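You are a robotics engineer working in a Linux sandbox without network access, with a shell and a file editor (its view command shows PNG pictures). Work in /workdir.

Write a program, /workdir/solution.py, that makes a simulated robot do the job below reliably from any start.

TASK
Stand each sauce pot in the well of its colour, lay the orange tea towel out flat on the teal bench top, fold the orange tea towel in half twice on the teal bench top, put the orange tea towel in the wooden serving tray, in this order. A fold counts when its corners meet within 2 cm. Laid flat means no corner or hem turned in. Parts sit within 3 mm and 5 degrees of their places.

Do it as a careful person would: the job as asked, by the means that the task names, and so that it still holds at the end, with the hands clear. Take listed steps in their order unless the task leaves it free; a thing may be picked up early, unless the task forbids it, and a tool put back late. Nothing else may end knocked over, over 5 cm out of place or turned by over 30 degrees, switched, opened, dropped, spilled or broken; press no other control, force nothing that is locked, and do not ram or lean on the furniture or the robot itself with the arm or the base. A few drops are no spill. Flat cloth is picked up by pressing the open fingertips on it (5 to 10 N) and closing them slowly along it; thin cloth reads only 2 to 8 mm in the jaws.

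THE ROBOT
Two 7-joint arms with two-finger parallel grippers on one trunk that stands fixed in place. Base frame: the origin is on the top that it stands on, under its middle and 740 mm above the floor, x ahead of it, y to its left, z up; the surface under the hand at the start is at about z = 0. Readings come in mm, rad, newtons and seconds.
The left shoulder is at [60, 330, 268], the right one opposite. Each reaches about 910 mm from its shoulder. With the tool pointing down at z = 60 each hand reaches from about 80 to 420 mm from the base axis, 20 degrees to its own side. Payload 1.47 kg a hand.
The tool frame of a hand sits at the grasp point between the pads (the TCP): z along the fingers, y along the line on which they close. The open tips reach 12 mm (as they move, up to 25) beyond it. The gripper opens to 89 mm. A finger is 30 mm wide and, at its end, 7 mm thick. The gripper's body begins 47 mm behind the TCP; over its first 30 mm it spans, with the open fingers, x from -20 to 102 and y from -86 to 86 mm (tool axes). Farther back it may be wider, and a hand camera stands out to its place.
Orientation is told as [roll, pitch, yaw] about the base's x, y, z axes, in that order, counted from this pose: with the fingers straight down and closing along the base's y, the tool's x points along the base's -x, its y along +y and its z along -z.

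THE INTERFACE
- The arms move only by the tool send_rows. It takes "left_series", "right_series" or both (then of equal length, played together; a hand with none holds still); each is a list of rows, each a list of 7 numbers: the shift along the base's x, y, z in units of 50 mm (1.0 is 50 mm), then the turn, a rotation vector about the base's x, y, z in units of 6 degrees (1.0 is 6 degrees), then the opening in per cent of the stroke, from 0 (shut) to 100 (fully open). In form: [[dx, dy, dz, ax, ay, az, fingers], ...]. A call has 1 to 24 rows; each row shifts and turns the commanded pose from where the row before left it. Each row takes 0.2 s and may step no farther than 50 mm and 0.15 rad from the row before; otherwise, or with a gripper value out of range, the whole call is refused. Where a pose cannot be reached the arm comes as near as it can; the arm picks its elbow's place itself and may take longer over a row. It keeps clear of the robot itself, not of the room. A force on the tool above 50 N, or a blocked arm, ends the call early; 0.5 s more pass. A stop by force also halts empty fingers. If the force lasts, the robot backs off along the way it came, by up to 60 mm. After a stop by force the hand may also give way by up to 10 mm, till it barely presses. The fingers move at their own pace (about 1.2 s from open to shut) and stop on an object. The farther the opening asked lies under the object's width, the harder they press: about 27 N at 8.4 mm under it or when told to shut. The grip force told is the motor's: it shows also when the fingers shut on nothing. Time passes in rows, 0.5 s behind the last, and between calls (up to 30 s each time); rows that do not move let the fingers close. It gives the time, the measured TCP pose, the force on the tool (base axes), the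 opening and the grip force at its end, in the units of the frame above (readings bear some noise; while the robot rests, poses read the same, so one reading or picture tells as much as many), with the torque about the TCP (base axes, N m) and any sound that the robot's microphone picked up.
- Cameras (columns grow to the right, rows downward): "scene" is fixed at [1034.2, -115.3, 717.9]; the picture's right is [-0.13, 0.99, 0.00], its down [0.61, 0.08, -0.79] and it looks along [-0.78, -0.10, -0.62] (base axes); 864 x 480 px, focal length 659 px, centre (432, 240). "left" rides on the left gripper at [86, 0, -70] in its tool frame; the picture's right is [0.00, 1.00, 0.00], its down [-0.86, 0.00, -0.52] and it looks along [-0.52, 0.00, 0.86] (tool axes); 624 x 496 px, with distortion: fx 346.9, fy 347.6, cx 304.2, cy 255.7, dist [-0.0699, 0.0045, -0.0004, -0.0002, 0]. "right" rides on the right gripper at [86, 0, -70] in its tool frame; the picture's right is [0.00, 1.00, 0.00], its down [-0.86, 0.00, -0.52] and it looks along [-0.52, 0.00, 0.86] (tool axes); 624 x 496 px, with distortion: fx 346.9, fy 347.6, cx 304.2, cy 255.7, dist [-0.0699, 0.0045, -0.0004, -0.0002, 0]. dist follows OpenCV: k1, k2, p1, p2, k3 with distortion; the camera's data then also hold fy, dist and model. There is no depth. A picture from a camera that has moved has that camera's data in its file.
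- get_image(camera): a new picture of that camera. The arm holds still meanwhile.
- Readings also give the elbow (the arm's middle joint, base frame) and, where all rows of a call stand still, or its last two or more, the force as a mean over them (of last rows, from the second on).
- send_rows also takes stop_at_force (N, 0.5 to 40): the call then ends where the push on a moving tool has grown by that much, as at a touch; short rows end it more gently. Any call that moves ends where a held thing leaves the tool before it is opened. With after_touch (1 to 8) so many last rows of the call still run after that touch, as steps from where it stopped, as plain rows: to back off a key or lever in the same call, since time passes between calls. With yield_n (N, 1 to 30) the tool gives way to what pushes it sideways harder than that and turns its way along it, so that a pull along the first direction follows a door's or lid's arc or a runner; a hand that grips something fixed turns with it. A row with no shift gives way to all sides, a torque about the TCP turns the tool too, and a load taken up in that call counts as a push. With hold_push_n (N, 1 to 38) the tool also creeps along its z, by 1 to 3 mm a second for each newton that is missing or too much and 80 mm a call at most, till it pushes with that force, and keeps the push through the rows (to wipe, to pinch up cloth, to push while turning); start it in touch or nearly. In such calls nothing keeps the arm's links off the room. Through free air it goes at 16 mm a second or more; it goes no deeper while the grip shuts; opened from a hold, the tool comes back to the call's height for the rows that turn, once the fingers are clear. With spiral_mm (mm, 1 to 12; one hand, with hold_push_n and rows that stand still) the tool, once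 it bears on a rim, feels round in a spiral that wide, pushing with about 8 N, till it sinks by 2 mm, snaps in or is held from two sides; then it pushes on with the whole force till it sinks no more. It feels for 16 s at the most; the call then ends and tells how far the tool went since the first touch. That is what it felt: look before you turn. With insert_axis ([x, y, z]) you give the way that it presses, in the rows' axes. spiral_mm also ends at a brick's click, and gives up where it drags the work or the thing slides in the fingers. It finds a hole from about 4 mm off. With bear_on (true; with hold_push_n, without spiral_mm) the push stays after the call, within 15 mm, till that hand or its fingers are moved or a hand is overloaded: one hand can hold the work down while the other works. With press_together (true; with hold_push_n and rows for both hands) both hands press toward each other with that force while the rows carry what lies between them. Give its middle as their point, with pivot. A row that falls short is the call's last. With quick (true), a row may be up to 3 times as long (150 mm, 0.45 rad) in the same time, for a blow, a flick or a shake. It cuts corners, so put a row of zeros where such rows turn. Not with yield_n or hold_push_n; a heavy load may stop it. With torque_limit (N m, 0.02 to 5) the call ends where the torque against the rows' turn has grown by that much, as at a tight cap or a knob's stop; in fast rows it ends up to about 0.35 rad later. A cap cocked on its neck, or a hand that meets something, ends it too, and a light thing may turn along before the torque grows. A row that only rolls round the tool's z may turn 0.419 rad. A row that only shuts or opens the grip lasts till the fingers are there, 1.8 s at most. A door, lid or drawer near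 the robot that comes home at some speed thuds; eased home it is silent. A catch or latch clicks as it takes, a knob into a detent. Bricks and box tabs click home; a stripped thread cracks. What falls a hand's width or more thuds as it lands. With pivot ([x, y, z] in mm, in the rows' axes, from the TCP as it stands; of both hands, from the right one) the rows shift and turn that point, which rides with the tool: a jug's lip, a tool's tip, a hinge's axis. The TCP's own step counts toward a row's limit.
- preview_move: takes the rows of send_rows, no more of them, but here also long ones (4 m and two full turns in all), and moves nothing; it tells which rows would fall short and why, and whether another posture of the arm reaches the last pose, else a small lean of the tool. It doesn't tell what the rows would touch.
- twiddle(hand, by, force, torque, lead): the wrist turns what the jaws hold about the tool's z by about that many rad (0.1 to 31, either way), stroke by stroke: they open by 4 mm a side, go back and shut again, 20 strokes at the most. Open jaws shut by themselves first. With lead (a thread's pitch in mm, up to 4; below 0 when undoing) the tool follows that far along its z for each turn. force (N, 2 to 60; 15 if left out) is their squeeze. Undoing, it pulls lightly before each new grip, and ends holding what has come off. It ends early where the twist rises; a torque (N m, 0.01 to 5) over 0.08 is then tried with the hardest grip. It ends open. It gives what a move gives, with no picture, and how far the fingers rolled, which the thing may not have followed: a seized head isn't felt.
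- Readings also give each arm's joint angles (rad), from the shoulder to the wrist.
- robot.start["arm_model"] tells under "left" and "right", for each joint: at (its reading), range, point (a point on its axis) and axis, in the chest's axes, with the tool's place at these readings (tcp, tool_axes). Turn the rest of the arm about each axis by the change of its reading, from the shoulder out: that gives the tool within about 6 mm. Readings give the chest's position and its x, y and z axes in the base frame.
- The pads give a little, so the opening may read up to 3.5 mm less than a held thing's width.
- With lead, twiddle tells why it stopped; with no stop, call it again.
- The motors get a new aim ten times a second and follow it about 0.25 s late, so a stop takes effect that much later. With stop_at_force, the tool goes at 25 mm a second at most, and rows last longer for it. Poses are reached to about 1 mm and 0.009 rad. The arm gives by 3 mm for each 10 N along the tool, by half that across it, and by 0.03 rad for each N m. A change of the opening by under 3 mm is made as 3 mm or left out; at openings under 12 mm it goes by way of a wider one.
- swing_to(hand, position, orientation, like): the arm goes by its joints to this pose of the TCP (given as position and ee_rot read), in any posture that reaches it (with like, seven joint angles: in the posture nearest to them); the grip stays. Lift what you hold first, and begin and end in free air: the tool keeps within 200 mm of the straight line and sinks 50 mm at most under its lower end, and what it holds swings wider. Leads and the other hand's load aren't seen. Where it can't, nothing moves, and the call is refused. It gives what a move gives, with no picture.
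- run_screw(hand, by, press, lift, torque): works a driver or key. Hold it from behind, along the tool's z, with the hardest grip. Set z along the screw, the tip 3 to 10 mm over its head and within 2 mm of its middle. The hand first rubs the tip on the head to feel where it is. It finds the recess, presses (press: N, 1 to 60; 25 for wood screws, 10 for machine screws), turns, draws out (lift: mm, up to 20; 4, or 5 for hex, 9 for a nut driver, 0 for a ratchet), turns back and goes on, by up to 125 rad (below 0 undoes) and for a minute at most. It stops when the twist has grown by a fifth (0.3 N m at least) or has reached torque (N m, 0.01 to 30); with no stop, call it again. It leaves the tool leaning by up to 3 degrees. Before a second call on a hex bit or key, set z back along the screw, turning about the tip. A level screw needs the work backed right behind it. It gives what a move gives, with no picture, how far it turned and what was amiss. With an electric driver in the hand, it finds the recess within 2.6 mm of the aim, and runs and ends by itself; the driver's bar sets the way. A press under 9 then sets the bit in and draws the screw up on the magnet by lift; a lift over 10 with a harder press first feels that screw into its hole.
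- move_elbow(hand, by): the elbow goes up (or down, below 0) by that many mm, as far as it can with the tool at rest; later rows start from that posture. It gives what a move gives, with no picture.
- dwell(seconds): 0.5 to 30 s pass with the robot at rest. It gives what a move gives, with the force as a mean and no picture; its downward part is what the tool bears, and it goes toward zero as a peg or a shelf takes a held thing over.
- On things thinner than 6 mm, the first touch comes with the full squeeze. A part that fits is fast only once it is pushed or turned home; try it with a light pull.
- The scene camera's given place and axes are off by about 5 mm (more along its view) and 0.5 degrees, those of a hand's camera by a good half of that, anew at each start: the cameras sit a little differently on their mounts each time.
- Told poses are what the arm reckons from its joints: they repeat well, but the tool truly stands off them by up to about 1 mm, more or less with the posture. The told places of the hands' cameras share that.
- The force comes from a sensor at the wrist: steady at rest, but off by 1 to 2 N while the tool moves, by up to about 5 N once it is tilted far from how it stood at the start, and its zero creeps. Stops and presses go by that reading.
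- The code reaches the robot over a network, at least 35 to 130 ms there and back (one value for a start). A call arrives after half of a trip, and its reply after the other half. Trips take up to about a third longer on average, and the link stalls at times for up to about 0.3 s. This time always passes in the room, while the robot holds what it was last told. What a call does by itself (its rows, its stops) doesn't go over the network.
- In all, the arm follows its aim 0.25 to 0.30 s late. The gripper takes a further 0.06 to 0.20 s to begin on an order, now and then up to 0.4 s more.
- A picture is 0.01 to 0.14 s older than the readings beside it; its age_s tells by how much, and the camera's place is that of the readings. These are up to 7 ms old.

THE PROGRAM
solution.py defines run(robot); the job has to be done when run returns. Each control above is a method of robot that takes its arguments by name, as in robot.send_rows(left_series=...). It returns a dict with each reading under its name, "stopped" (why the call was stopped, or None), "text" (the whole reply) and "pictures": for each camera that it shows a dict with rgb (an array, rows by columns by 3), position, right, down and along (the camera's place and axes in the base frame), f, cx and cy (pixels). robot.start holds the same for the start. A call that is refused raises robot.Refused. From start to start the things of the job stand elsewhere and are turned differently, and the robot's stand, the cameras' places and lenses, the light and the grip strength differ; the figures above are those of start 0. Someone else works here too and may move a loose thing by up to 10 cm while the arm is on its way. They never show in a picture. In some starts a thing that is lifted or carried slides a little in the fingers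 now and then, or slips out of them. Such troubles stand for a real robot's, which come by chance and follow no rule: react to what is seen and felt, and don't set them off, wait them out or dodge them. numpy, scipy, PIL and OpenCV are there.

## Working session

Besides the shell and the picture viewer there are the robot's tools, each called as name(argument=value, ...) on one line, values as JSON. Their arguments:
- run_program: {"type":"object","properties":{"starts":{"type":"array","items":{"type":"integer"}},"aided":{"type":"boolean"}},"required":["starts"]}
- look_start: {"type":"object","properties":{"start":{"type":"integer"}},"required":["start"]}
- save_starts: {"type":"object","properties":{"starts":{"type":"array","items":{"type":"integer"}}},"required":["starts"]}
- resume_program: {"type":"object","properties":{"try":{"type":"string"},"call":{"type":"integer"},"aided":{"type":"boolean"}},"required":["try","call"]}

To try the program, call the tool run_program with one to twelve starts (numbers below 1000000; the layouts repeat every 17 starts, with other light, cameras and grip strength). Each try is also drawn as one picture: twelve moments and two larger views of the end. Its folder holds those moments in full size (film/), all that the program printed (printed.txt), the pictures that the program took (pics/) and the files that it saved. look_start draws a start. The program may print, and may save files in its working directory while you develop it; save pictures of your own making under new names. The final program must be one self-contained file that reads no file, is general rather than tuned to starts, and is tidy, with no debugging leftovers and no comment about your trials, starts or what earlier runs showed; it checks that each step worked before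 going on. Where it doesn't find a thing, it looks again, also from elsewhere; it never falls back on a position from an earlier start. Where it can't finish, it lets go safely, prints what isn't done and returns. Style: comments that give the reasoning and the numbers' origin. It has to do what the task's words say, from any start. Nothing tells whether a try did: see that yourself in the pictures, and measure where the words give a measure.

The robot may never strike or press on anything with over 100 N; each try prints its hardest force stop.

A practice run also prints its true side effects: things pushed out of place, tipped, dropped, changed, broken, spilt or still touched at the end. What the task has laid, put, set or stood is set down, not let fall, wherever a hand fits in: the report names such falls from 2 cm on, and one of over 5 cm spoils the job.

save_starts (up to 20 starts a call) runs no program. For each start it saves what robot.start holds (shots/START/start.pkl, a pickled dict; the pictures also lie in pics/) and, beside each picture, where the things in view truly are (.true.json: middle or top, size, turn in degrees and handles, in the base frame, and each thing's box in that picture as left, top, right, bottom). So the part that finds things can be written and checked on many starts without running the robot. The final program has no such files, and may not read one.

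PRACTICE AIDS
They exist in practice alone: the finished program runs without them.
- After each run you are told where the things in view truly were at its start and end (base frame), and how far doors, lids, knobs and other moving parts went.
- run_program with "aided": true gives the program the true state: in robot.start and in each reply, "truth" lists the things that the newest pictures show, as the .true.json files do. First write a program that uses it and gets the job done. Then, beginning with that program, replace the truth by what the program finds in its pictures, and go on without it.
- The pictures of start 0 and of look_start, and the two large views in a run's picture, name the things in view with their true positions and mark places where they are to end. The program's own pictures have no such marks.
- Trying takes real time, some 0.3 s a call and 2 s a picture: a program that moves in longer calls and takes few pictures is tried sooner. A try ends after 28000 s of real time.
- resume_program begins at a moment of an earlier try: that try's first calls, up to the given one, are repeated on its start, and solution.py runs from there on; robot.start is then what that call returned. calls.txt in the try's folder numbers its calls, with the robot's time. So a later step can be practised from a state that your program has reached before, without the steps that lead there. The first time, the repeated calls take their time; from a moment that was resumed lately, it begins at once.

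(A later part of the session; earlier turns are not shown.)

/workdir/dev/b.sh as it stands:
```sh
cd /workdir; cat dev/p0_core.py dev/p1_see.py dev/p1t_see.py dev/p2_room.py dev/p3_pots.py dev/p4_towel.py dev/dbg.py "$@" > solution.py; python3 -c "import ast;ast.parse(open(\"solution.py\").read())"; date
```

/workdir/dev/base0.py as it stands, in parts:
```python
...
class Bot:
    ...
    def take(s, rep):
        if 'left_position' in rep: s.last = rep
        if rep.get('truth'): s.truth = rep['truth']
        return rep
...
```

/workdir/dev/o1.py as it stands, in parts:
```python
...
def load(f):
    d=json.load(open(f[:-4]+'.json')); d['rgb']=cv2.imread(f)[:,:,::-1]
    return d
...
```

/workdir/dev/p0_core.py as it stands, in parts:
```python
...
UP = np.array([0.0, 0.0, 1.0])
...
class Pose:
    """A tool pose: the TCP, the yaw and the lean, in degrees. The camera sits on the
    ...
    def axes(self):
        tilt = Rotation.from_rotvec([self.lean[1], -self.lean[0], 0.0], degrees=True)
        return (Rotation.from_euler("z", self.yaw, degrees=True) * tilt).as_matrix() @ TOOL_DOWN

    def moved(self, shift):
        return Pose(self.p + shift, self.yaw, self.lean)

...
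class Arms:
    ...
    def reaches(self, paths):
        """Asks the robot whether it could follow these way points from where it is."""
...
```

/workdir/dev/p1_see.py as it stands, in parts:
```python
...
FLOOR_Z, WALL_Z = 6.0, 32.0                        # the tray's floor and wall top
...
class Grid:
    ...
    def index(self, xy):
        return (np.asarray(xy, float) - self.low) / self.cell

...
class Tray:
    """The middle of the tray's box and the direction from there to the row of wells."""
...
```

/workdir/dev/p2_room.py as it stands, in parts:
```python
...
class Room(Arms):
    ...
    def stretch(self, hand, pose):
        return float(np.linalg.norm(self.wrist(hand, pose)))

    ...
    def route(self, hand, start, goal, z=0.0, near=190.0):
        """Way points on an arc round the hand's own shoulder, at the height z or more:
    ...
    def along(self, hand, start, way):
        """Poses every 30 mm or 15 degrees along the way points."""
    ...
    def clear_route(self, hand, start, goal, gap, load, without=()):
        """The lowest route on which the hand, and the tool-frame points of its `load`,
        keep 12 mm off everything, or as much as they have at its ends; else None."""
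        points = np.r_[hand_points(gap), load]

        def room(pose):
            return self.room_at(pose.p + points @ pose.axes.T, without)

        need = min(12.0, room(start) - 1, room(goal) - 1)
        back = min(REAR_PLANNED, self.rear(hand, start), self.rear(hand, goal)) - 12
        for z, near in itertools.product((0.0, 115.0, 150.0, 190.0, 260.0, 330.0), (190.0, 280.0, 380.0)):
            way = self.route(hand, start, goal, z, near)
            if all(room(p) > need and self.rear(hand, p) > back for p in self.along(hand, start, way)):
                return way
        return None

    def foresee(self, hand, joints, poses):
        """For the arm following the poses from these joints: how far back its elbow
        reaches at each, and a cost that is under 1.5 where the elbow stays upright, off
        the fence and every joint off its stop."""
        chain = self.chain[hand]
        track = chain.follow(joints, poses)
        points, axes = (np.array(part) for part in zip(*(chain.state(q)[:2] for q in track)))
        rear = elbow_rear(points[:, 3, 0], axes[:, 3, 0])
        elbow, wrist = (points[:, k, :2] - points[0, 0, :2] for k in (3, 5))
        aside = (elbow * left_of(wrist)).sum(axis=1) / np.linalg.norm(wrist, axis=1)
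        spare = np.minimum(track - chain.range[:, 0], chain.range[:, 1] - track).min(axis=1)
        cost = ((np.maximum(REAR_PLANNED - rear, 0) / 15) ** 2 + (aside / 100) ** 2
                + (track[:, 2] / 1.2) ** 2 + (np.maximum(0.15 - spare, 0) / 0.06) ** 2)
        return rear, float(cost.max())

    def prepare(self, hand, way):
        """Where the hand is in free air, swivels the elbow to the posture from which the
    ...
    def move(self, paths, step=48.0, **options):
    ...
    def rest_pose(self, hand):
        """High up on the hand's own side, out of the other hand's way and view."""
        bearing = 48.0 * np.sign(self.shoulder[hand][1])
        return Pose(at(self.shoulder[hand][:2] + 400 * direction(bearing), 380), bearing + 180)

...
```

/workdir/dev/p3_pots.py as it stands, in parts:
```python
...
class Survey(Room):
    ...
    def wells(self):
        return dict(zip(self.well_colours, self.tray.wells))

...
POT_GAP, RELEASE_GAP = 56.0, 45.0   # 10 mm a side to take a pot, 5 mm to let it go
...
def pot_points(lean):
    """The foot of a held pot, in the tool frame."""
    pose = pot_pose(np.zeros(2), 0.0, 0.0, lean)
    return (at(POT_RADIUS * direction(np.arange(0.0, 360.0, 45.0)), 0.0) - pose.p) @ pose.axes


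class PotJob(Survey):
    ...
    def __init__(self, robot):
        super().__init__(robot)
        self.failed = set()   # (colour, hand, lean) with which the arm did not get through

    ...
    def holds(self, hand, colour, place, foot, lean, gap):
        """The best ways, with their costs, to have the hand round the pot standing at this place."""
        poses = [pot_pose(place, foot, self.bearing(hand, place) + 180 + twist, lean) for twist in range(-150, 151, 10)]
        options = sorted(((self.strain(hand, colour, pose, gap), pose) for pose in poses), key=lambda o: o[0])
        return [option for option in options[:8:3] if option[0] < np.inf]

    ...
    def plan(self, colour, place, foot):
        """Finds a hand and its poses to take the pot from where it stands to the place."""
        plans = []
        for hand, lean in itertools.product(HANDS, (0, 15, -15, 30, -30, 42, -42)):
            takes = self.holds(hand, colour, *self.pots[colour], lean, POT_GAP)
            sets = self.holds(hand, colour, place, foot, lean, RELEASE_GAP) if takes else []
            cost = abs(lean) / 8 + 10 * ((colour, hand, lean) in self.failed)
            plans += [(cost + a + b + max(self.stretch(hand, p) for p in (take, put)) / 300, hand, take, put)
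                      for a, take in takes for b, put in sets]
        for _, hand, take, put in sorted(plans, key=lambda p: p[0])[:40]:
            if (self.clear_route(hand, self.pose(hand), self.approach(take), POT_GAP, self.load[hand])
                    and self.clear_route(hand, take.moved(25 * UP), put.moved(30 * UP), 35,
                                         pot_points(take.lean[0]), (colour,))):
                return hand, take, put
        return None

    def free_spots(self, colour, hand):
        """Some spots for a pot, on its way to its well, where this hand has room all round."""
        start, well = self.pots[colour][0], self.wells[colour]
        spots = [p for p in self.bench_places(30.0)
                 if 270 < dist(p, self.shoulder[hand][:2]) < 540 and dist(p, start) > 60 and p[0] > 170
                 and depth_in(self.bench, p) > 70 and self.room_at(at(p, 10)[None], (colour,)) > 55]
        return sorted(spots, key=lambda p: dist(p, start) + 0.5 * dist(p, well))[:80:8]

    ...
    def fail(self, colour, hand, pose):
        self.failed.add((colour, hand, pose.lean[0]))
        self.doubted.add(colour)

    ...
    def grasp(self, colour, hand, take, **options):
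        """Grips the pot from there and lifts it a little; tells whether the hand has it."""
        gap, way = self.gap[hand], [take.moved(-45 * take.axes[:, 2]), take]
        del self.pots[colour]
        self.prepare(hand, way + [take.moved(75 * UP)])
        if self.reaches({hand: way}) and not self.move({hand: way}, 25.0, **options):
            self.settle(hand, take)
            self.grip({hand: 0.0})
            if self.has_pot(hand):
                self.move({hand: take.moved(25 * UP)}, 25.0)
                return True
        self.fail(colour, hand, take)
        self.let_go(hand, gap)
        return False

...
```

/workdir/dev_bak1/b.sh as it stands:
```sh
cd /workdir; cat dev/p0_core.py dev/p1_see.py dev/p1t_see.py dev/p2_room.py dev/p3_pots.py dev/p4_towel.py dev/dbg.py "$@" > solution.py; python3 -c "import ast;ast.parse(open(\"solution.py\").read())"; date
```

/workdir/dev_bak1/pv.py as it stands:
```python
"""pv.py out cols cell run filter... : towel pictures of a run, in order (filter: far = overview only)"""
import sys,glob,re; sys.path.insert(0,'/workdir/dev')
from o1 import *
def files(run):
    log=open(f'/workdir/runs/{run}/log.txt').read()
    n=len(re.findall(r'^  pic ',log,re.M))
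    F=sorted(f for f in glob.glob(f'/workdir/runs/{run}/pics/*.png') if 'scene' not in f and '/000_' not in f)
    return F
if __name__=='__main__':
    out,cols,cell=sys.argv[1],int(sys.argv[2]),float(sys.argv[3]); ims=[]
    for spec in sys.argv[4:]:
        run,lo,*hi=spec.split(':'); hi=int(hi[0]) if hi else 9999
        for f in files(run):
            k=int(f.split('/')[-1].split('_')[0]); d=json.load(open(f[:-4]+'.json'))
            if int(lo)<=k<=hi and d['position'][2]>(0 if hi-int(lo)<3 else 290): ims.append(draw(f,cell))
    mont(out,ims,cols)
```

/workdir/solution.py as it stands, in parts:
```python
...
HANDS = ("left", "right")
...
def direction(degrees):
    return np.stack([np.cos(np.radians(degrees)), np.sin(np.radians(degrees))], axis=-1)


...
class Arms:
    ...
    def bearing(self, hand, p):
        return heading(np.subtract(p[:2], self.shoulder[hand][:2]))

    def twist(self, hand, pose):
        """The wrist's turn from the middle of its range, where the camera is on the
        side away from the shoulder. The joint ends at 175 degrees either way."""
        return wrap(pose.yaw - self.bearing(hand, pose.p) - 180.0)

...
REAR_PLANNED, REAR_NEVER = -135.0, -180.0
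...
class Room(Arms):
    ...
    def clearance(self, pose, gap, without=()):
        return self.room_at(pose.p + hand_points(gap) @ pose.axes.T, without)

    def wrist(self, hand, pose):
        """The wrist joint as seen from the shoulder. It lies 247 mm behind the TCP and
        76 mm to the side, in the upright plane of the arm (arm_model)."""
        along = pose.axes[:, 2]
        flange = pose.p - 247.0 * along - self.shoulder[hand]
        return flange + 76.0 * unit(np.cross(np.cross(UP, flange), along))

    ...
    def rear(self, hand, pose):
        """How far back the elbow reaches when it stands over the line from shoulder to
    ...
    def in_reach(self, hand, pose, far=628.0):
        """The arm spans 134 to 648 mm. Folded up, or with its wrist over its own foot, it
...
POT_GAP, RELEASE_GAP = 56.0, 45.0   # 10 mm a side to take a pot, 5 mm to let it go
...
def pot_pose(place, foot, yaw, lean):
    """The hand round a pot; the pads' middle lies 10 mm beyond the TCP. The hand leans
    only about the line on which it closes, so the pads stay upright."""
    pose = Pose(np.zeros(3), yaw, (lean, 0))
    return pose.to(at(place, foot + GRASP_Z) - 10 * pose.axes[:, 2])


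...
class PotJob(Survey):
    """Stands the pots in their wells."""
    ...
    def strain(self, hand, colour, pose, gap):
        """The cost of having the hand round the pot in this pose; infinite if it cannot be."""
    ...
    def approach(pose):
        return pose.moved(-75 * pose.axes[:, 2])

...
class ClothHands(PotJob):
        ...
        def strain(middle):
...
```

```bash
cd /workdir; cat dev/mock.py | head -120; cat dev/e6.py; cat dev/e8.py
```

```text
"""Crude kinematic stand-in for the robot: only for catching programming errors."""
import sys, pickle, json, numpy as np, cv2, runpy, os
from scipy.spatial.transform import Rotation as Rot
G = runpy.run_path('/workdir/solution.py'); View=G['View']; at=G['at']; direction=G['direction']; rectangle=G['rectangle']
R0=np.diag([-1.,1,-1])
COL={'red':(195,85,77),'white':(238,238,228),'green':(108,160,95),'yellow':(220,183,80)}
SAID=set()
def once(*a):
    if (a[0],a[1]//15) not in SAID: SAID.add((a[0],a[1]//15)); print(*a)
class Cloth:
    def __init__(s,c,k):
        s.n=(16,11); U=np.stack(np.meshgrid(np.linspace(-199,199,16),np.linspace(-134,134,11),indexing='ij'),-1).reshape(-1,2); s.U=U
        a=k*1.1; W=U@direction([a*57,a*57+90]); s.X=at(c+np.c_[50*np.sin(W[:,0]/70)+.1*W[:,1],90*np.sin(W[:,1]/90)+.1*W[:,0]],1.)
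        if os.environ.get('FLAT'): s.X=at(np.array([355,-340.])+U[:,::-1]*(1.04,1),1.)
        s.D=np.linalg.norm(U[:,None]-U,axis=2); s.I,s.J=np.nonzero(np.triu(s.D<40,1)); s.L=s.D[s.I,s.J]; s.pin={}
    def step(s,tips):
        if not s.pin and s.X[:,2].max()<3: return
        X=s.X; N=len(X)
        for _ in range(8):
            X[:,2]=np.maximum(X[:,2]-12,1)
            for it in range(8):
                d=X[s.J]-X[s.I]; l=np.linalg.norm(d,axis=1)+1e-6; e=(l-s.L)/l; air=(X[s.I,2]>3)|(X[s.J,2]>3); c=(np.where(e>0,e,np.maximum(e,-1)*.5*air))[:,None]*d*.22
                w=np.where(X[:,2]>3,1,.5)
                for k in range(3): X[:,k]+=w*(np.bincount(s.I,c[:,k],N)-np.bincount(s.J,c[:,k],N))
                for h,(i,o) in s.pin.items():
                    d=X-tips[h]; l=np.linalg.norm(d,axis=1)+1e-6; X[:]=tips[h]+d*np.minimum(1,s.D[i]/l)[:,None]
                for h,(i,o) in s.pin.items(): X[i]=tips[h]
                X[:,2]=np.maximum(X[:,2],1)
    def taut(s,tips):
        return len(s.pin)==2 and np.linalg.norm(tips['left']-tips['right'])>s.D[s.pin['left'][0],s.pin['right'][0]]
class Robot:
    class Refused(Exception): pass
    def __init__(s,k):
        s.start=pickle.load(open(f'/workdir/shots/{k}/start.pkl','rb')); s.t=0; s.calls=0
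        T={x['name']:x for x in json.load(open(f'/workdir/shots/{k}/pics/000_scene.true.json'))['things']}
        s.p={h:np.array(s.start[h+'_position']) for h in('left','right')}; s.R={h:R0.copy() for h in s.p}; s.g={h:89. for h in s.p}
        s.pots={c:at(T[n+' sauce pot']['centre'],0) for c,n in zip(COL,('chilli','garlic','mint','mango'))}
        s.tray=G['Tray'](T['serving tray']['top'][:2],T['serving tray']['yaw']+90); s.held={}
        s.bench=rectangle(np.array(T.get('teal bench top',{'top':{5:[150,150],7:[200,-100]}.get(k%17,[180,50])})['top'][:2]),0,np.array([690,1290]))
        s.ch={h:G['Chain'](s.start['arm_model'][h],np.array(s.start['chest position'])) for h in s.p}; s.q={h:np.array(s.start[h+'_joint angles']) for h in s.p}; s.rear=0; s.swings=0
        s.cloth=Cloth(np.array(T['orange tea towel']['centre'][:2]),k)
    def reply(s,stopped=None):
        r={'stopped':stopped,'text':'every row is in reach','time':s.t,'pictures':{},'truth':[{'name':'towel','own_corners':s.cloth.X[[0,10,165,175]].round().tolist()}]}; s.calls+=1
        for h in s.p:
            y=330 if h=='left' else -330
            tw=G['wrap'](G['Pose'].of(s.p[h],s.R[h]).yaw-G['heading'](s.p[h][:2]-[60,y])-180)
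            r.update({h+'_position':s.p[h].round(1).tolist(),h+'_ee_rot':Rot.from_matrix(s.R[h]@R0).as_euler('xyz').tolist(),h+'_opening':s.g[h],h+'_contact_force':[0,0,0],h+'_mean force':[0,0,0],h+'_gripper_force':0,h+'_elbow':s.ch[h].state(s.q[h])[0][3].tolist(),h+'_joint angles':s.q[h].tolist()})
        return r
    def send_rows(s,left_series=None,right_series=None,**k):
        json.dumps([left_series,right_series,k])
        if left_series and right_series: assert len(left_series)==len(right_series)
        for n in range(len(left_series or right_series)):
            for h,rows in (('left',left_series),('right',right_series)):
                if rows is None: continue
                assert 1<=len(rows)<=24
                r=rows[n]
                q=3 if k.get('quick') else 1
                assert np.linalg.norm(r[:3])<=q and np.radians(6*np.linalg.norm(r[3:6]))<=.15*q and 0<=r[6]<=100,r
                s.p[h]=s.p[h]+50*np.array(r[:3]); s.R[h]=Rot.from_rotvec(6*np.array(r[3:6]),degrees=True).as_matrix()@s.R[h]
                s.q[h]=s.ch[h].solve(s.q[h],s.p[h],s.R[h])[0]; P,A,t,_=s.ch[h].state(s.q[h]); s.rear=min(s.rear,G['elbow_rear'](P[3,0],A[3,0]))
                if np.linalg.norm(t-s.p[h])>8: once('ik',s.calls,h,s.p[h].round(),t.round())
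                if (s.q[h]<s.ch[h].range[:,0]).any() or (s.q[h]>s.ch[h].range[:,1]).any(): once('limit',s.calls,h,np.degrees(s.q[h]).round())
                g=r[6]*.89
                if g>36: s.held.pop(h,None)
                elif h not in s.held:
                    for c,p in s.pots.items():
                        if np.linalg.norm(p+[0,0,56]-s.p[h])<15: s.held[h]=(c,s.R[h].T@(p-s.p[h]))
                tip=s.p[h]+25*s.R[h][:,2]
                if g>10: s.cloth.pin.pop(h,None)
                elif g<1 and s.g[h]>5 and h not in s.held:
                    d=np.linalg.norm(s.cloth.X-tip,axis=1)
                    if d.min()<28: s.cloth.pin[h]=(d.argmin(),0)
                s.g[h]=33. if h in s.held else max(g,(6. if os.environ.get('FLAT') else 3.)*(h in s.cloth.pin))
                if h in s.held: s.pots[s.held[h][0]]=s.p[h]+s.R[h]@s.held[h][1]
            tips={h:s.p[h]+25*s.R[h][:,2] for h in s.p}; s.cloth.step(tips)
            if k.get('stop_at_force')==3 and s.cloth.taut(tips): return s.reply('as was asked')
            if np.linalg.norm(s.p['left']-s.p['right'])<170: once('hands close',s.calls,s.p)
        s.t+=.2*len(left_series or right_series)+.6
        return s.reply()
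    def preview_move(s,left_series=None,right_series=None,**k):
        if len(left_series or right_series)>24: print('long preview'); raise s.Refused()
        return s.reply()
    def dwell(s,seconds): return s.reply()
    def swing_to(s,hand,position,orientation,like=None):
        s.p[hand]=np.array(position); s.R[hand]=Rot.from_euler('xyz',orientation).as_matrix()@R0; q=np.array(like)
        for _ in range(6): q=s.ch[hand].solve(q,s.p[hand],s.R[hand])[0]
        s.q[hand]=q; s.t+=1.5; s.swings+=1; return s.reply()
    def get_image(s,camera):
        p=dict(s.start['pictures'][camera])
        if camera!='scene':
            R=s.R[camera]; p.update(position=s.p[camera]+R@[86,0,-70],right=R@[0,1,0],down=R@[-.8556,0,-.5176],along=R@[-.5176,0,.8556])
        v=View(p); im=np.zeros_like(p['rgb']); im[:]=(110,120,60)
        def poly(P,c,dense=False):
            if dense: P=np.concatenate([np.linspace(a,b,40) for a,b in zip(P,np.roll(P,-1,0))])
            u=v.project(P); u=u[u[:,0]>-9000]
            if len(u)>2: cv2.fillPoly(im,[cv2.convexHull((u*16).astype(np.int32))],c,cv2.LINE_AA,4)
        poly(at(s.bench,0),(88,130,130),True); poly(at(s.tray.footprint,5),(120,97,68),True)
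        poly(at(rectangle(s.tray.middle,s.tray.yaw,np.array([240,194])),16),(163,131,93),True); C=direction(np.arange(0,360,10.))
        X=s.cloth.X.reshape(16,11,3)
        for i in range(15):
            for j in range(10): poly(X[i:i+2,j:j+2].reshape(4,3),(190,118,70))
        for c,w in zip(COL,s.tray.wells): poly(at(w+23*C,24),COL[c]); poly(at(w+19*C,24),(120,97,68))
        for c,q in sorted(s.pots.items(),key=lambda i:-np.linalg.norm(i[1]-v.origin)): poly(np.r_[at(q[:2]+17.3*C,max(q[2],24*(q[2]>3))),at(q[:2]+17.3*C,q[2]+60)],COL[c])
        p['rgb']=im; cv2.imwrite('%03d.jpg'%s.calls,im[:,:,::-1]); r=s.reply(); r['pictures']={camera:p}; return r
os.makedirs('/tmp/mock'+os.environ.get('M','')+'',exist_ok=True); os.chdir('/tmp/mock'+os.environ.get('M','')+'')
for k in sys.argv[1:]:
    os.system('rm -f /tmp/mock'+os.environ.get('M','')+'/*')
    r=Robot(int(k)); G['run'](r); print(k,'t=%.0f'%r.t,r.calls,'swings',r.swings,'rear %.0f'%r.rear,os.popen('grep -cE "^(plan|relay)" log.txt; grep -E "GIVEUP|FENCE|no travel|no hover|UNREACH|no pinch|Error" log.txt|head -6; tail -1 log.txt').read().replace('\n','; '),[round(float(np.linalg.norm(r.pots[c][:2]-w)),1) for c,w in zip(COL,r.tray.wells)])
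def run(robot):
    main(robot, Dbg.survey, Dbg.calibrate, Dbg.stand_pots)
class Fake:
    def __init__(s, mid, size): s.box = (mid, 90., np.array(size))
    axis = Outline.axis
    def end(s, way): return s.box[0] + way * s.box[2][0] / 2
def run(robot):
    j = Dbg(robot); j.aided = False; j.survey(); j.well_colours = list(COLOURS); j.pots = {c: (w, FLOOR_Z) for c, w in j.wells.items()}
    j.choose_sides(); j.stand_pots = lambda: None; j.come_down = lambda *a: False; j.start_afresh = lambda s: None
    j.open_end = -j.side; j.length = 200.; j.front = j.bench[:, 0].max() - 5
    seen = Fake(j.middle - 100 * j.side, (202, 145))
    
    plan = j.plan_carry(j.packet(seen))
    if plan: j.slide(seen, plan[-1])
    else: LOG('CARRY none')
    os = __import__('os'); os.system("grep -E '^(area|LAND|CARRY|  slide)' log.txt")
```

```bash
cd /workdir; sh dev/b.sh dev/e6.py; cat > dev/q1.py <<'E'
import runpy,pickle,numpy as np,itertools,sys
G=runpy.run_path('/workdir/solution.py'); globals().update(G)
class R: start=pickle.load(open('/workdir/shots/2/start.pkl','rb'))
j=PotJob(R); place=np.array(eval(sys.argv[1]),float)
for hand in HANDS:
  print(hand)
  for lean in (0,15,-15,30,-30,42,-42,55):
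    out=[]
    for yaw in range(0,360,15):
        pose=pot_pose(place,0,yaw,lean); ab=j.approach(pose)
        w=j.wrist(hand,pose); why=''
        if not 160<np.linalg.norm(w)<628: why='R'
        elif not w[:2]@direction(j.bearing(hand,pose.p))>60: why='w'
        elif abs(j.twist(hand,pose))>=155: why='t'
        elif j.rear(hand,pose)<=REAR_PLANNED: why='f%d'%-j.rear(hand,pose)
        elif not j.in_reach(hand,pose): why='o'
        elif not j.in_reach(hand,ab): why='a'
        room=min(j.clearance(p,POT_GAP) for p in (pose,ab))
        if room>3: out.append('%d:%s(%d)'%(yaw,why or '%.1f'%j.strain(hand,'x',pose,POT_GAP),room))
    print(' ',lean,' '.join(out))
E
python3 dev/q1.py "(10,-235)"
```

```text
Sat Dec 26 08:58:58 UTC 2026
left
  0 
  15 
  -15 
  30 0:o(17) 225:o(6) 240:o(19) 255:t(21) 300:20.9(26) 315:20.8(26) 330:20.7(23) 345:20.7(21)
  -30 45:o(5)
  42 0:f142(15) 15:f142(10) 225:21.3(13) 240:21.1(17) 255:t(8) 300:21.2(17) 315:20.7(31) 330:20.7(23) 345:f139(21)
  -42 45:21.4(7) 60:21.7(7) 75:20.9(8) 120:19.5(20) 135:20.3(16) 150:21.6(12) 165:f139(9) 180:f142(7) 195:f142(8)
  55 0:f162(13) 15:f162(13) 210:23.0(6) 225:21.2(13) 240:21.2(14) 300:f138(10) 315:f149(29) 330:f154(25) 345:f158(19)
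right
  0 
  15 
  -15 
  30 0:R(17) 225:R(6) 240:R(19) 255:R(21) 300:1.0(26) 315:1.3(26) 330:1.6(23) 345:R(21)
  -30 45:R(5)
  42 0:2.6(15) 15:3.6(10) 225:3.0(13) 240:2.3(17) 255:3.7(8) 300:1.4(17) 315:1.3(31) 330:1.6(23) 345:1.9(21)
  -42 45:5.4(7) 60:6.3(7) 75:5.9(8) 120:t(20) 135:t(16) 150:a(12) 165:6.1(9) 180:6.1(7) 195:5.0(8)
  55 0:2.9(13) 15:3.1(13) 210:5.3(6) 225:3.1(13) 240:2.6(14) 300:2.5(10) 315:1.3(29) 330:1.5(25) 345:2.0(19)
```

```bash
cd /workdir; cat >> dev/q1.py <<'E'
j.bench=np.array([[-136,-648],[536,-648],[548,-636],[548,636],[532,652],[-128,660],[-152,636],[-152,-620],[-148,-636]],float)
j.tray=Tray(np.array([310,192.]),320); j.well_colours=['yellow','green','white','red']; j.heap=[(454,-356,94.4,0,40),(454,-356,52.5,0,90)]
j.pots={c:(w,FLOOR_Z) for c,w in j.wells.items()}; j.pots['red']=(place,0.)
j.pose=lambda h:j.rest_pose(h)
spot=j.free_spots('red','left')[0]; print(spot)
for lean in (30,42,-42):
    T=j.holds('right','red',place,0.,lean,POT_GAP); S=j.holds('right','red',spot,0.,lean,RELEASE_GAP)
    print(lean,[(round(c,1),p.yaw.__round__()) for c,p in T],[(round(c,1),p.yaw.__round__()) for c,p in S])
    for c,t in T:
        print('  ',bool(j.clear_route('right',j.pose('right'),j.approach(t),POT_GAP,j.load['right'])),[bool(j.clear_route('right',t.moved(25*UP),p.moved(30*UP),35,pot_points(lean),('red',))) for _,p in S])
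E
python3 dev/q1.py "(10,-235)" | tail -14
```

```text
  -42 45:5.4(7) 60:6.3(7) 75:5.9(8) 120:t(20) 135:t(16) 150:a(12) 165:6.1(9) 180:6.1(7) 195:5.0(8)
  55 0:2.9(13) 15:3.1(13) 210:5.3(6) 225:3.1(13) 240:2.6(14) 300:2.5(10) 315:1.3(29) 330:1.5(25) 345:2.0(19)
[ 178. -168.]
30 [(np.float64(1.0), 298), (np.float64(1.5), 328)] [(np.float64(1.0), 234), (np.float64(1.3), 214), (np.float64(1.5), 264)]
   False [False, False, False]
   False [False, False, False]
42 [(np.float64(1.2), 308), (np.float64(1.7), 338), (np.float64(2.3), 298)] [(np.float64(1.0), 234), (np.float64(1.3), 214), (np.float64(1.5), 264)]
   False [False, False, False]
   False [False, False, False]
   False [False, False, False]
-42 [(np.float64(5.7), 188), (np.float64(6.2), 168), (np.float64(6.2), 418)] [(np.float64(2.4), 314), (np.float64(2.9), 344), (np.float64(3.2), 104)]
   False [False, False, False]
   False [False, False, False]
   True [True, True, False]
```

```bash
cd /workdir; cat >> dev/q1.py <<'E'
t=j.holds('right','red',place,0.,30,POT_GAP)[0][1]; g=j.approach(t); s=j.pose('right')
print(g.p,j.rear('right',g),j.rear('right',t),j.stretch('right',g))
for z,near in ((0,190),(0,280),(115,190),(150,280),(190,280)):
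    P=j.along('right',s,j.route('right',s,g,z,near))
    print(z,near,[(int(j.clearance(p,POT_GAP)),int(j.rear('right',p)),int(j.stretch('right',p))) for p in P[-9:]])
for k in (100,130,160,200): 
    p=t.moved(-k*t.axes[:,2]); print(k,p.p,j.clearance(p,POT_GAP),j.rear('right',p),j.stretch('right',p))
E
python3 dev/q1.py "(10,-235)" | tail -10
```

```text
[  -9.79 -197.39  119.61] -9.214354516522334 -17.25658255743088 232.1223230447571
0 190 [(108, -96, 315), (93, -92, 301), (70, -84, 289), (39, -72, 279), (9, -59, 272), (-14, -48, 259), (-1, -35, 247), (-4, -21, 238), (32, -9, 232)]
0 280 [(38, -64, 343), (7, -61, 345), (-23, -59, 349), (-18, -58, 327), (-13, -54, 306), (-18, -48, 285), (-13, -38, 266), (0, -25, 248), (32, -9, 232)]
115 190 [(108, -96, 315), (93, -92, 301), (70, -84, 289), (39, -72, 279), (9, -59, 272), (-14, -48, 259), (-1, -35, 247), (-4, -21, 238), (32, -9, 232)]
150 280 [(-23, -59, 361), (-18, -57, 340), (-13, -53, 319), (-18, -45, 299), (-13, -34, 280), (0, -18, 262), (32, 0, 247), (32, -4, 239), (32, -9, 232)]
190 280 [(-18, -57, 358), (-13, -51, 338), (-18, -42, 319), (-13, -29, 302), (0, -13, 285), (32, 7, 270), (32, 3, 256), (32, -2, 243), (32, -9, 232)]
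100 [ -15.61 -186.33  141.26] 22.892164284712926 -9.576541291641256 253.3423447681018
130 [ -22.6  -173.05  167.24] 14.153477641093332 -11.300014349620703 279.63230966554283
160 [ -29.59 -159.78  193.22] 9.600784152649034 -14.15639626377125 306.60416429848476
200 [ -38.9  -142.08  227.87] 5.003983202237954 -19.415885003754106 343.34913257531406
```

```bash
cd /workdir; cp dev/p2_room.py dev/old_p2_0900.txt; cp dev/p3_pots.py dev/old_p3_0900.txt; cp dev/p4_towel.py dev/old_p4_0900.txt; python3 - <<'E'
import re
s=open('dev/p2_room.py').read()
a=s.index("        for z, near in itertools.product((0.0, 115.0")
b=s.index("    def foresee(")
s=s[:a]+'''
        def clear(first, way):
            return all(room(p) > need and self.rear(hand, p) > back for p in self.along(hand, first, way))

        def arc(first, last):
            shapes = itertools.product((0.0, 115.0, 150.0, 190.0, 260.0, 330.0), (190.0, 280.0, 380.0))
            ways = (self.route(hand, first, last, z, near) for z, near in shapes)
            return next((way for way in ways if clear(first, way)), None)

        def way_out(pose):
            """Between the mast and an arm's foot no arc may fit; a straight line leads out forward."""
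            changes = itertools.product((140.0, 70.0), (110.0, 30.0), (0, 40, -40, 80, -80), (0.0, 0.5, 1.0))
            exits = (Pose(pose.p + (ahead, 0, up), pose.yaw + turn, part * pose.lean) for ahead, up, turn, part in changes)
            return next((p for p in exits if self.in_reach(hand, p) and clear(pose, [p])), pose) if pose.p[0] < 150 else pose

        way = arc(start, goal)
        if way is None and min(start.p[0], goal.p[0]) < 150:
            first, last = way_out(start), way_out(goal)
            way = arc(first, last)
            way = way and [first] + way + [goal]
        return way

'''+s[b:]
open('dev/p2_room.py','w').write(s)
E
sh dev/b.sh dev/e6.py; time python3 dev/q1.py "(10,-235)" | tail -21 | head -12
```

```text
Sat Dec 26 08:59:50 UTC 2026
30 [(np.float64(1.0), 298), (np.float64(1.5), 328)] [(np.float64(1.0), 234), (np.float64(1.3), 214), (np.float64(1.5), 264)]
   True [False, False, False]
   True [False, False, False]
42 [(np.float64(1.2), 308), (np.float64(1.7), 338), (np.float64(2.3), 298)] [(np.float64(1.0), 234), (np.float64(1.3), 214), (np.float64(1.5), 264)]
   True [False, True, False]
   False [False, False, False]
   False [False, False, False]
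-42 [(np.float64(5.7), 188), (np.float64(6.2), 168), (np.float64(6.2), 418)] [(np.float64(2.4), 314), (np.float64(2.9), 344), (np.float64(3.2), 104)]
   False [False, False, False]
   False [False, False, False]
   True [True, True, False]
[  -9.79 -197.39  119.61] -9.214354516522334 -17.25658255743088 232.1223230447571
real	0m6.851s
user	0m6.895s
sys	0m0.156s
```

```bash
cd /workdir; python3 - <<'E'
s=open('dev/p2_room.py').read()
s=s.replace('''            changes = itertools.product((140.0, 70.0), (110.0, 30.0), (0, 40, -40, 80, -80), (0.0, 0.5, 1.0))
            exits = (Pose(pose.p + (ahead, 0, up), pose.yaw + turn, part * pose.lean) for ahead, up, turn, part in changes)
''','''            changes = itertools.product((160, 80), (0, 70, -70), (110, 40), (0, 40, -40), (0.0, 0.5, 1.0))
            exits = (Pose(pose.p + shift, pose.yaw + turn, part * pose.lean) for *shift, turn, part in changes)
''')
open('dev/p2_room.py','w').write(s)
E
sh dev/b.sh dev/e6.py; time python3 dev/q1.py "(10,-235)" | tail -21 | head -12;  python3 dev/q1.py "(-30,-149)" | tail -40 | head -30
```

```text
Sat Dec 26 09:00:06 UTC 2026
30 [(np.float64(1.0), 298), (np.float64(1.5), 328)] [(np.float64(1.0), 234), (np.float64(1.3), 214), (np.float64(1.5), 264)]
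   True [True, True, True]
   True [True, True, True]
42 [(np.float64(1.2), 308), (np.float64(1.7), 338), (np.float64(2.3), 298)] [(np.float64(1.0), 234), (np.float64(1.3), 214), (np.float64(1.5), 264)]
   True [True, True, True]
   True [True, True, True]
   False [True, True, True]
-42 [(np.float64(5.7), 188), (np.float64(6.2), 168), (np.float64(6.2), 418)] [(np.float64(2.4), 314), (np.float64(2.9), 344), (np.float64(3.2), 104)]
   False [True, True, False]
   True [False, False, False]
   True [True, True, False]
[  -9.79 -197.39  119.61] -9.214354516522334 -17.25658255743088 232.1223230447571
  0 0:15.7(41) 15:15.4(43) 30:15.2(41) 45:14.9(45) 60:14.7(44) 75:14.4(45) 90:14.5(27) 105:15.0(20) 120:15.1(22) 135:15.4(22) 150:15.5(35) 165:15.8(43) 180:16.0(41) 195:16.3(43) 210:16.5(41) 225:16.8(23) 240:t(13) 255:t(15) 270:t(11) 285:17.9(12) 300:17.9(11) 315:16.4(25) 330:16.2(43) 345:15.9(43)
  15 0:15.9(39) 15:15.6(44) 30:15.3(46) 45:15.1(43) 60:o(32) 75:o(17) 150:o(13) 165:o(25) 180:o(35) 195:16.0(35) 210:16.3(29) 225:17.6(12) 315:17.0(17) 330:16.3(33) 345:16.1(32)
  -15 0:o(35) 15:15.2(35) 30:15.0(29) 45:15.3(15) 60:16.4(8) 120:16.1(12) 135:15.4(28) 150:15.7(33) 165:16.0(32) 180:16.2(39) 195:16.5(44) 210:16.7(46) 225:16.9(35) 240:t(31) 255:t(17) 270:t(12) 315:o(3) 330:o(13) 345:o(25)
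  30 0:16.1(39) 15:15.8(45) 30:a(54) 45:15.2(43) 60:o(21) 165:o(13) 180:o(28) 195:15.9(25) 210:16.2(23) 315:17.2(17) 330:16.8(22) 345:16.3(25)
  -30 0:o(28) 15:15.0(25) 30:14.9(23) 135:16.0(18) 150:16.2(22) 165:16.2(25) 180:16.4(39) 195:16.7(45) 210:a(54) 225:17.1(43) 240:t(21) 345:o(13)
  42 0:f149(39) 15:f151(47) 30:f148(60) 45:f141(44) 60:o(22) 75:o(4) 165:o(13) 180:o(30) 195:16.3(15) 210:17.7(14) 315:23.3(10) 330:f138(13) 345:f144(23)
  -42 0:o(30) 15:15.5(15) 30:16.4(14) 135:22.2(10) 150:f138(13) 165:f144(23) 180:f149(39) 195:f151(47) 210:f148(60) 225:f141(44) 240:t(22) 255:t(4) 345:o(13)
  55 0:f172(39) 15:f174(51) 30:f169(61) 45:f158(51) 60:R(34) 75:R(3) 165:o(20) 180:15.4(31) 195:16.3(14) 345:f167(23)
right
  0 0:R(41) 15:R(43) 30:R(41) 45:R(45) 60:R(44) 75:R(45) 90:R(27) 105:R(20) 120:R(22) 135:R(22) 150:R(35) 165:R(43) 180:R(41) 195:R(43) 210:R(41) 225:R(23) 240:R(13) 255:R(15) 270:R(11) 285:R(12) 300:R(11) 315:R(25) 330:R(43) 345:R(43)
  15 0:2.0(39) 15:R(44) 30:R(46) 45:R(43) 60:R(32) 75:R(17) 150:R(13) 165:R(25) 180:R(35) 195:R(35) 210:R(29) 225:3.2(12) 315:1.7(17) 330:1.6(33) 345:1.8(32)
  -15 0:R(35) 15:R(35) 30:R(29) 45:3.4(15) 60:4.9(8) 120:t(12) 135:t(28) 150:3.4(33) 165:3.2(32) 180:3.0(39) 195:R(44) 210:R(46) 225:R(35) 240:R(31) 255:R(17) 270:R(12) 315:R(3) 330:R(13) 345:R(25)
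  30 0:2.0(39) 15:2.3(45) 30:2.5(54) 45:R(43) 60:R(21) 165:R(13) 180:R(28) 195:R(25) 210:2.5(23) 315:1.8(17) 330:1.8(22) 345:1.8(25)
  -30 0:R(28) 15:R(25) 30:2.7(23) 135:t(18) 150:3.8(22) 165:3.2(25) 180:3.0(39) 195:2.7(45) 210:2.5(54) 225:R(43) 240:R(21) 345:R(13)
  42 0:2.0(39) 15:2.3(47) 30:2.5(60) 45:R(44) 60:R(22) 75:R(4) 165:R(13) 180:R(30) 195:3.2(15) 210:4.1(14) 315:7.8(10) 330:3.1(13) 345:1.8(23)
  -42 0:R(30) 15:2.9(15) 30:4.3(14) 135:t(10) 150:5.0(13) 165:3.3(23) 180:3.0(39) 195:2.7(47) 210:2.5(60) 225:R(44) 240:R(22) 255:R(4) 345:R(13)
  55 0:2.0(39) 15:2.3(51) 30:2.5(61) 45:2.8(51) 60:R(34) 75:R(3) 165:R(20) 180:2.9(31) 195:3.3(14) 345:a(23)
[178. -78.]
30 [(np.float64(1.6), 316), (np.float64(1.9), 336), (np.float64(2.3), 376)] [(np.float64(1.0), 245), (np.float64(1.3), 225), (np.float64(1.5), 275)]
   True [True, True, True]
   True [True, True, True]
   True [True, True, True]
42 [(np.float64(1.8), 346), (np.float64(2.3), 376), (np.float64(2.6), 396)] [(np.float64(1.0), 245), (np.float64(1.3), 225), (np.float64(1.5), 275)]
   True [True, True, True]
   True [False, True, False]
   True [True, False, False]
-42 [(np.float64(2.4), 216), (np.float64(2.9), 186), (np.float64(3.2), 166)] [(np.float64(2.0), 305), (np.float64(2.5), 335), (np.float64(3.0), 365)]
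   True [True, True, True]
   True [True, True, True]
   True [True, True, True]
real	0m5.185s
user	0m5.222s
sys	0m0.149s
```

```bash
cd /workdir; python3 - <<'E'
s=open('dev/p3_pots.py').read()
s=s.replace("self.failed = set()   # (colour","self.failed = []   # (colour")
s=s.replace("10 * ((colour, hand, lean) in self.failed)","10 * self.failed.count((colour, hand, lean))")
s=s.replace("self.failed.add((colour, hand, pose.lean[0]))","self.failed.append((colour, hand, pose.lean[0]))")
s=s.replace('''        del self.pots[colour]
        self.prepare(hand, way + [take.moved(75 * UP)])
        if self.reaches({hand: way}) and not self.move({hand: way}, 25.0, **options):
''','''        known = self.pots.pop(colour)
        self.prepare(hand, way + [take.moved(75 * UP)])
        if not self.reaches({hand: way}):
            self.pots[colour] = known
            self.failed.append((colour, hand, take.lean[0]))
            return False
        if not self.move({hand: way}, 25.0, **options):
''')
open('dev/p3_pots.py','w').write(s)
E
cat dev/tl.sh; for s in 11 31 35 37 39 41 45 47 48; do echo "== $s"; grep -E "^(FLATTEN|STATE|TIDY|FOLD|  lay|  pic)" runs/033_start$s/log.txt | awk '/^  pic/{match($0,/\(([0-9.]+) /,m); sh=m[1]} /^(FLATTEN|TIDY|FOLD)/{printf "%s:%s/%s@%s ", sh,substr($1,1,2),$2,$NF} /^STATE [1-3]/{printf "S%s@%s ",$2,$3}'; echo; done | cut -c1-700
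```

```text
# towel log without truth
sed -n '/^area 1/,$p' runs/$1/log.txt | grep -vE "^(survey|  pairs|  scene|   ELBOW|left_|right_|   now|  end|area|   swivel|done|  hem|STATE -1|check)" | sed -E 's/^  pic #[0-9]+ [a-z]+ t ([0-9]+) \(([0-9.]+) \(\[[^]]*\] [-0-9.]+ (\[[^]]*\])\) (\[[^]]*\]) \[[^]]*\] (\[[^]]*\]).*/<\2 \4>/; s/ -> \[[^]]*\]//; s/^ +//; s/stopped in row//; s/; the comm.*//; s/\((left|right) \[[^]]*\] [-0-9.]+ ([0-9.]+)\)/\2/g; s/^pinch (\([^)]*\)).*/p\1/; s/^(span [0-9]+ -?1).*/\1/; s/^FLATTEN //; s/^TIDY drag (True|False) (\[[^]]*\]).* ([0-9]+)$/DRAG \2 \3/; s/^TIDY corner.* ([0-9.]+) ([0-9]+)$/CORNER \1 \2/; s/^length/l/' | cut -c1-${2:-70} | awk '/^(heap|trailed|hem|STATE|TRAY)/{printf "\n"} {printf "%s; ",$0}'; echo
== 11
0.184:FL/heap@205 0.183:FL/heap@233 0.493:FL/heap@305 0.375:FL/trailed@347 0.588:FL/heap@416 0.522:FL/heap@494 0.26:FL/heap@524 0.503:FL/heap@590 0.556:FL/heap@659 0.528:FL/heap@734 0.538:FL/heap@802 0.562:FL/heap@883 
== 31
0.194:FL/heap@387 0.292:FL/trailed@442 0.293:FL/heap@444 0.354:FL/trailed@487 0.451:FL/trailed@529 0.583:FL/heap@602 0.588:FL/hem@670 0.658:FL/heap@708 0.593:FL/hem@784 0.645:FL/hem@825 0.651:FL/hem@867 0.92:TI/drag@908 
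== 35
0.214:FL/heap@188 0.306:FL/trailed@229 0.576:FL/heap@294 0.589:FL/hem@373 0.759:TI/drag@421 0.759:TI/drag@421 0.864:TI/drag@439 0.864:TI/drag@439 0.863:TI/drag@460 S1@510 S1@523 S1@536 S2@561 0.145:FL/heap@599 0.391:FL/trailed@634 0.389:FL/heap@660 0.548:FL/hem@740 0.516:FL/heap@783 0.584:FL/hem@880 0.871:TI/drag@924 0.871:TI/drag@924 0.888:TI/drag@945 0.888:TI/drag@945 
== 37
0.256:FL/heap@232 0.383:FL/trailed@276 0.547:FL/heap@341 0.69:FL/hem@434 0.855:TI/drag@476 0.879:TI/drag@492 0.972:TI/drag@511 S1@562 0.274:FL/heap@588 0.349:FL/trailed@628 0.565:FL/heap@703 0.646:FL/hem@772 0.777:TI/drag@812 0.81:TI/drag@830 0.814:TI/drag@850 0.824:TI/drag@870 0.836:TI/drag@888 0.842:TI/drag@904 0.834:TI/corner@919 0.852:FL/hem@936 
== 39
0.275:FL/heap@209 0.457:FL/heap@284 0.546:FL/heap@312 0.543:FL/hem@406 0.843:TI/drag@451 0.843:TI/drag@451 0.843:TI/drag@451 0.843:TI/drag@451 0.843:TI/drag@451 0.942:FL/heap@465 0.566:FL/hem@546 0.578:FL/hem@557 0.576:FL/hem@568 0.577:FL/heap@579 0.48:FL/hem@659 0.6:FL/heap@704 0.601:FL/hem@778 0.594:FL/heap@821 0.593:FL/hem@903 0.68:FL/heap@948 
== 41
0.25:FL/heap@237 0.488:FL/hem@308 0.629:FL/heap@346 0.542:FL/heap@418 0.402:FL/trailed@473 0.561:FL/hem@540 0.859:TI/drag@578 0.883:TI/drag@596 0.933:TI/drag@615 0.949:TI/drag@633 S1@684 S2@709 S2@736 S2@761 S2@787 S2@812 S2@838 S2@862 0.175:FL/heap@948 
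== 45
0.194:FL/heap@198 0.324:FL/trailed@235 0.334:FL/heap@307 0.586:FL/hem@374 0.707:FL/heap@417 0.592:FL/hem@485 0.739:TI/drag@534 0.747:FL/hem@553 0.837:TI/drag@597 0.904:TI/drag@616 0.904:TI/drag@616 0.941:TI/drag@636 0.98:TI/corner@656 S1@703 S2@728 S2@763 S2@797 S2@831 S2@866 S2@899 S2@933 
== 47
0.248:FL/heap@188 0.431:FL/trailed@230 0.594:FL/heap@306 0.604:FL/trailed@351 0.478:FL/heap@430 0.461:FL/hem@500 0.458:FL/hem@523 0.499:FL/heap@564 0.401:FL/heap@629 0.434:FL/hem@666 0.363:FL/heap@716 0.561:FL/heap@788 0.329:FL/trailed@832 0.543:FL/heap@913 
== 48
0.194:FL/heap@354 0.413:FL/hem@395 0.475:FL/hem@441 0.762:FL/hem@484 0.865:TI/drag@521 0.865:TI/drag@521 0.971:TI/corner@541 0.977:TI/corner@554 S1@600 S1@612 S1@625 0.465:FL/heap@638 0.335:FL/trailed@681 0.301:FL/trailed@722 0.38:FL/hem@796 0.379:FL/hem@841 0.603:FL/hem@880 0.94:TI/drag@922 0.945:TI/drag@940 
```

```bash
cd /workdir; cat dev/pv2.py; python3 dev/pv2.py v/a.png 6 2.0 runs/033_start{11,31,37,39,41,47}
```

```text
"""pv2.py out cols cell runs : before/after pictures of every hem lay, with pinch spots"""
import sys,glob,re; sys.path.insert(0,'/workdir/dev')
from o1 import *
out,cols,cell=sys.argv[1],int(sys.argv[2]),float(sys.argv[3]); ims=[]
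for run in sys.argv[4:]:
    L=[l for l in open(f'/workdir/runs/{run}/log.txt')]
    F=sorted((f for f in glob.glob(f'/workdir/runs/{run}/pics/*.png') if '/000_' not in f),key=lambda f:int(f.split('/')[-1].split('_')[0]))
    pic=lambda l:F[int(re.search(r'#(\d+)',l).group(1))-1]
    for i,l in enumerate(L):
        if l.startswith('FLATTEN hem'):
            b=max(k for k in range(i) if L[k].startswith('  pic '))
            e=next((k for k in range(i,len(L)) if L[k].startswith('STATE')),None)
            if e is None: continue
            seg=L[i:e]
            if not any(s.startswith('  span') for s in seg): continue
            a=max(k for k in range(e) if L[k].startswith('  pic '))
            for k in (b,a):
                im=draw(pic(L[k]),cell)
                m=re.search(r'(\[\[.*?\]\])',L[k])
                if m:
                    for p in json.loads(m.group(1)): cv2.circle(im,draw.px(np.array(p[:2])),4,(0,0,255),1)
                if k==b:
                    s=next(s for s in seg if s.startswith('  pinch'))
                    for m in re.finditer(r'\((?:left|right) (\[[^]]*\]) ([-0-9.]+) ([0-9.]+)\)',s):
                        p=np.array(json.loads(m.group(1))[:2]); d=direction(float(m.group(2))+90)*20
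                        cv2.line(im,draw.px(p-d),draw.px(p+d),(255,0,0),2); cv2.putText(im,m.group(3),draw.px(p+8),0,.4,(0,0,0),1)
                else: cv2.putText(im,' '.join(s.strip()[:11] for s in seg if s.startswith(('  span','  drag'))),(30,42),0,.45,(255,255,255),1)
                ims.append(im)
mont(out,ims,cols)Traceback (most recent call last):
  File "/workdir/dev/pv2.py", line 6, in <module>
    L=[l for l in open(f'/workdir/runs/{run}/log.txt')]
                  ~~~~^^^^^^^^^^^^^^^^^^^^^^^^^^^^^^^^
FileNotFoundError: [Errno 2] No such file or directory: '/workdir/runs/runs/033_start11/log.txt'
```

```bash
cd /workdir; python3 dev/pv2.py v/a.png 8 2.4 033_start{31,35,37,39,41,45,47,48}; cat dev/pv.py; cat dev/o1.py
```

```text
"""pv.py out cols cell regex run ... : top views of the towel pictures whose NEXT log line matches regex (prefix < : whose previous lines do)"""
import sys,glob,re; sys.path.insert(0,'/workdir/dev')
from o1 import *
def files(run):
    L=[l for l in open(f'/workdir/runs/{run}/log.txt') if not re.match(r'   (swivel|ELBOW)|  (pairs|scene)',l)]
    F=sorted((f for f in glob.glob(f'/workdir/runs/{run}/pics/*.png') if '/000_' not in f),key=lambda f:int(f.split('/')[-1].split('_')[0]))
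    I=[i for i,l in enumerate(L) if l.startswith('  pic ')]
    if not I: return []
    if '#' in L[I[0]]: F=[F[int(re.search(r'#(\d+)',L[i]).group(1))-1] for i in I]
    else: F=[f for f in F if 'scene' not in f][-len(I):]
    return [(f,L[i],L[i+1].strip(),L[i-1].strip(),' '.join(l.strip()[:12] for l in L[max(0,i-4):i] if l.startswith(('  span','  drag')))) for f,i in zip(F,I)]
if __name__=='__main__':
    out,cols,cell,pat=sys.argv[1],int(sys.argv[2]),float(sys.argv[3]),sys.argv[4]; ims=[]
    for run in sys.argv[5:]:
        for f,l,nxt,prev,span in files(run):
            if re.search(pat[1:],prev) if pat[0]=='<' else re.search(pat[1:],span) and nxt.startswith('STATE') if pat[0]=='@' else re.search(pat,nxt):
                im=draw(f,cell); cv2.putText(im,'t'+l.split()[4]+' '+span+' '+nxt[:34],(30,42),0,.4,(255,255,255),1)
                m=re.search(r'(\[\[.*?\]\])',l)
                if m:
                    for p in json.loads(m.group(1)): cv2.circle(im,draw.px(np.array(p[:2])),4,(0,0,255),1)
                ims.append(im)
    mont(out,ims,cols)
import sys, json, numpy as np, cv2, time
sys.path.insert(0,'/workdir/dev'); from mont import mont
exec(''.join(open('/workdir/dev/'+f).read() for f in ('p0_core.py','p1_see.py','p1t_see.py')))
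BENCH=rectangle(np.array([200.,-100]),0,np.array([700,1400])); FAR=Tray((300,2000),0)
def load(f):
    d=json.load(open(f[:-4]+'.json')); d['rgb']=cv2.imread(f)[:,:,::-1]
    return d
def draw(f, cell=1.3, half=(190,270), bench=BENCH, tray=FAR):
    v=View(load(f)); o=Outline(v,bench,tray); draw.o=o
    mid=o.box[0] if o.found else np.array([350,-300.])
    g=Grid(mid-half,mid+half,cell)
    im=(v.sample(v.colour,at(g.xy,2)).clip(0,1)*255).astype(np.uint8)[:,:,::-1].copy()
    px=lambda p:tuple(int(round(c)) for c in g.index(p)[::-1])
    draw.px=px
    if o.found:
        for p,fr in zip(o.points[::2],o.free[::2]):
            c,r=px(p)
            if 0<=r<im.shape[0] and 0<=c<im.shape[1]: im[r,c]=(0,255,0) if fr else (255,0,255)
        for c in o.corners: cv2.circle(im,px(c.place),2,(255,0,0),-1)
        for h in o.hems:
            for m in h.marks: cv2.circle(im,px(m+6*h.first[1]*(1+(h.first[0]@left_of(h.first[1])>0))),2,(0,0,0) if h.first[0]@left_of(h.first[1])>0 else (255,255,0),-1)
            cv2.putText(im,'%.2f/%d'%(h.score,len(h.marks)),px(h.marks[0]),0,.35,(255,255,255),1)
        if o.share>=.8:
            for c,u in zip(o.frame,o.cuts): cv2.putText(im,'%.0f'%u,px(c),0,.4,(255,255,255),1)
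        cv2.putText(im,'%.2f %s %s'%(o.share,o.box[2].round().astype(int),o.spans.min(1).round().astype(int)),(30,28),0,0.4,(0,255,255),1)
    for x in range(-200,800,100): cv2.putText(im,str(x),(0,int(g.index((x,0))[0])+4),0,.35,(255,255,255),1)
    for y in range(-900,900,100): cv2.putText(im,'|'+str(y),(int(g.index((0,y))[1])-2,im.shape[0]-4),0,.35,(255,255,255),1)
    cv2.putText(im,'/'.join([p for p in f.split('/') if p not in('runs','pics','','workdir')])[:-4],(30,14),0,0.4,(0,255,255),1)
    return im
if __name__=='__main__':
    mont(sys.argv[1],[draw(f,cell=float(sys.argv[3])) for f in sys.argv[4:]],int(sys.argv[2]))
```

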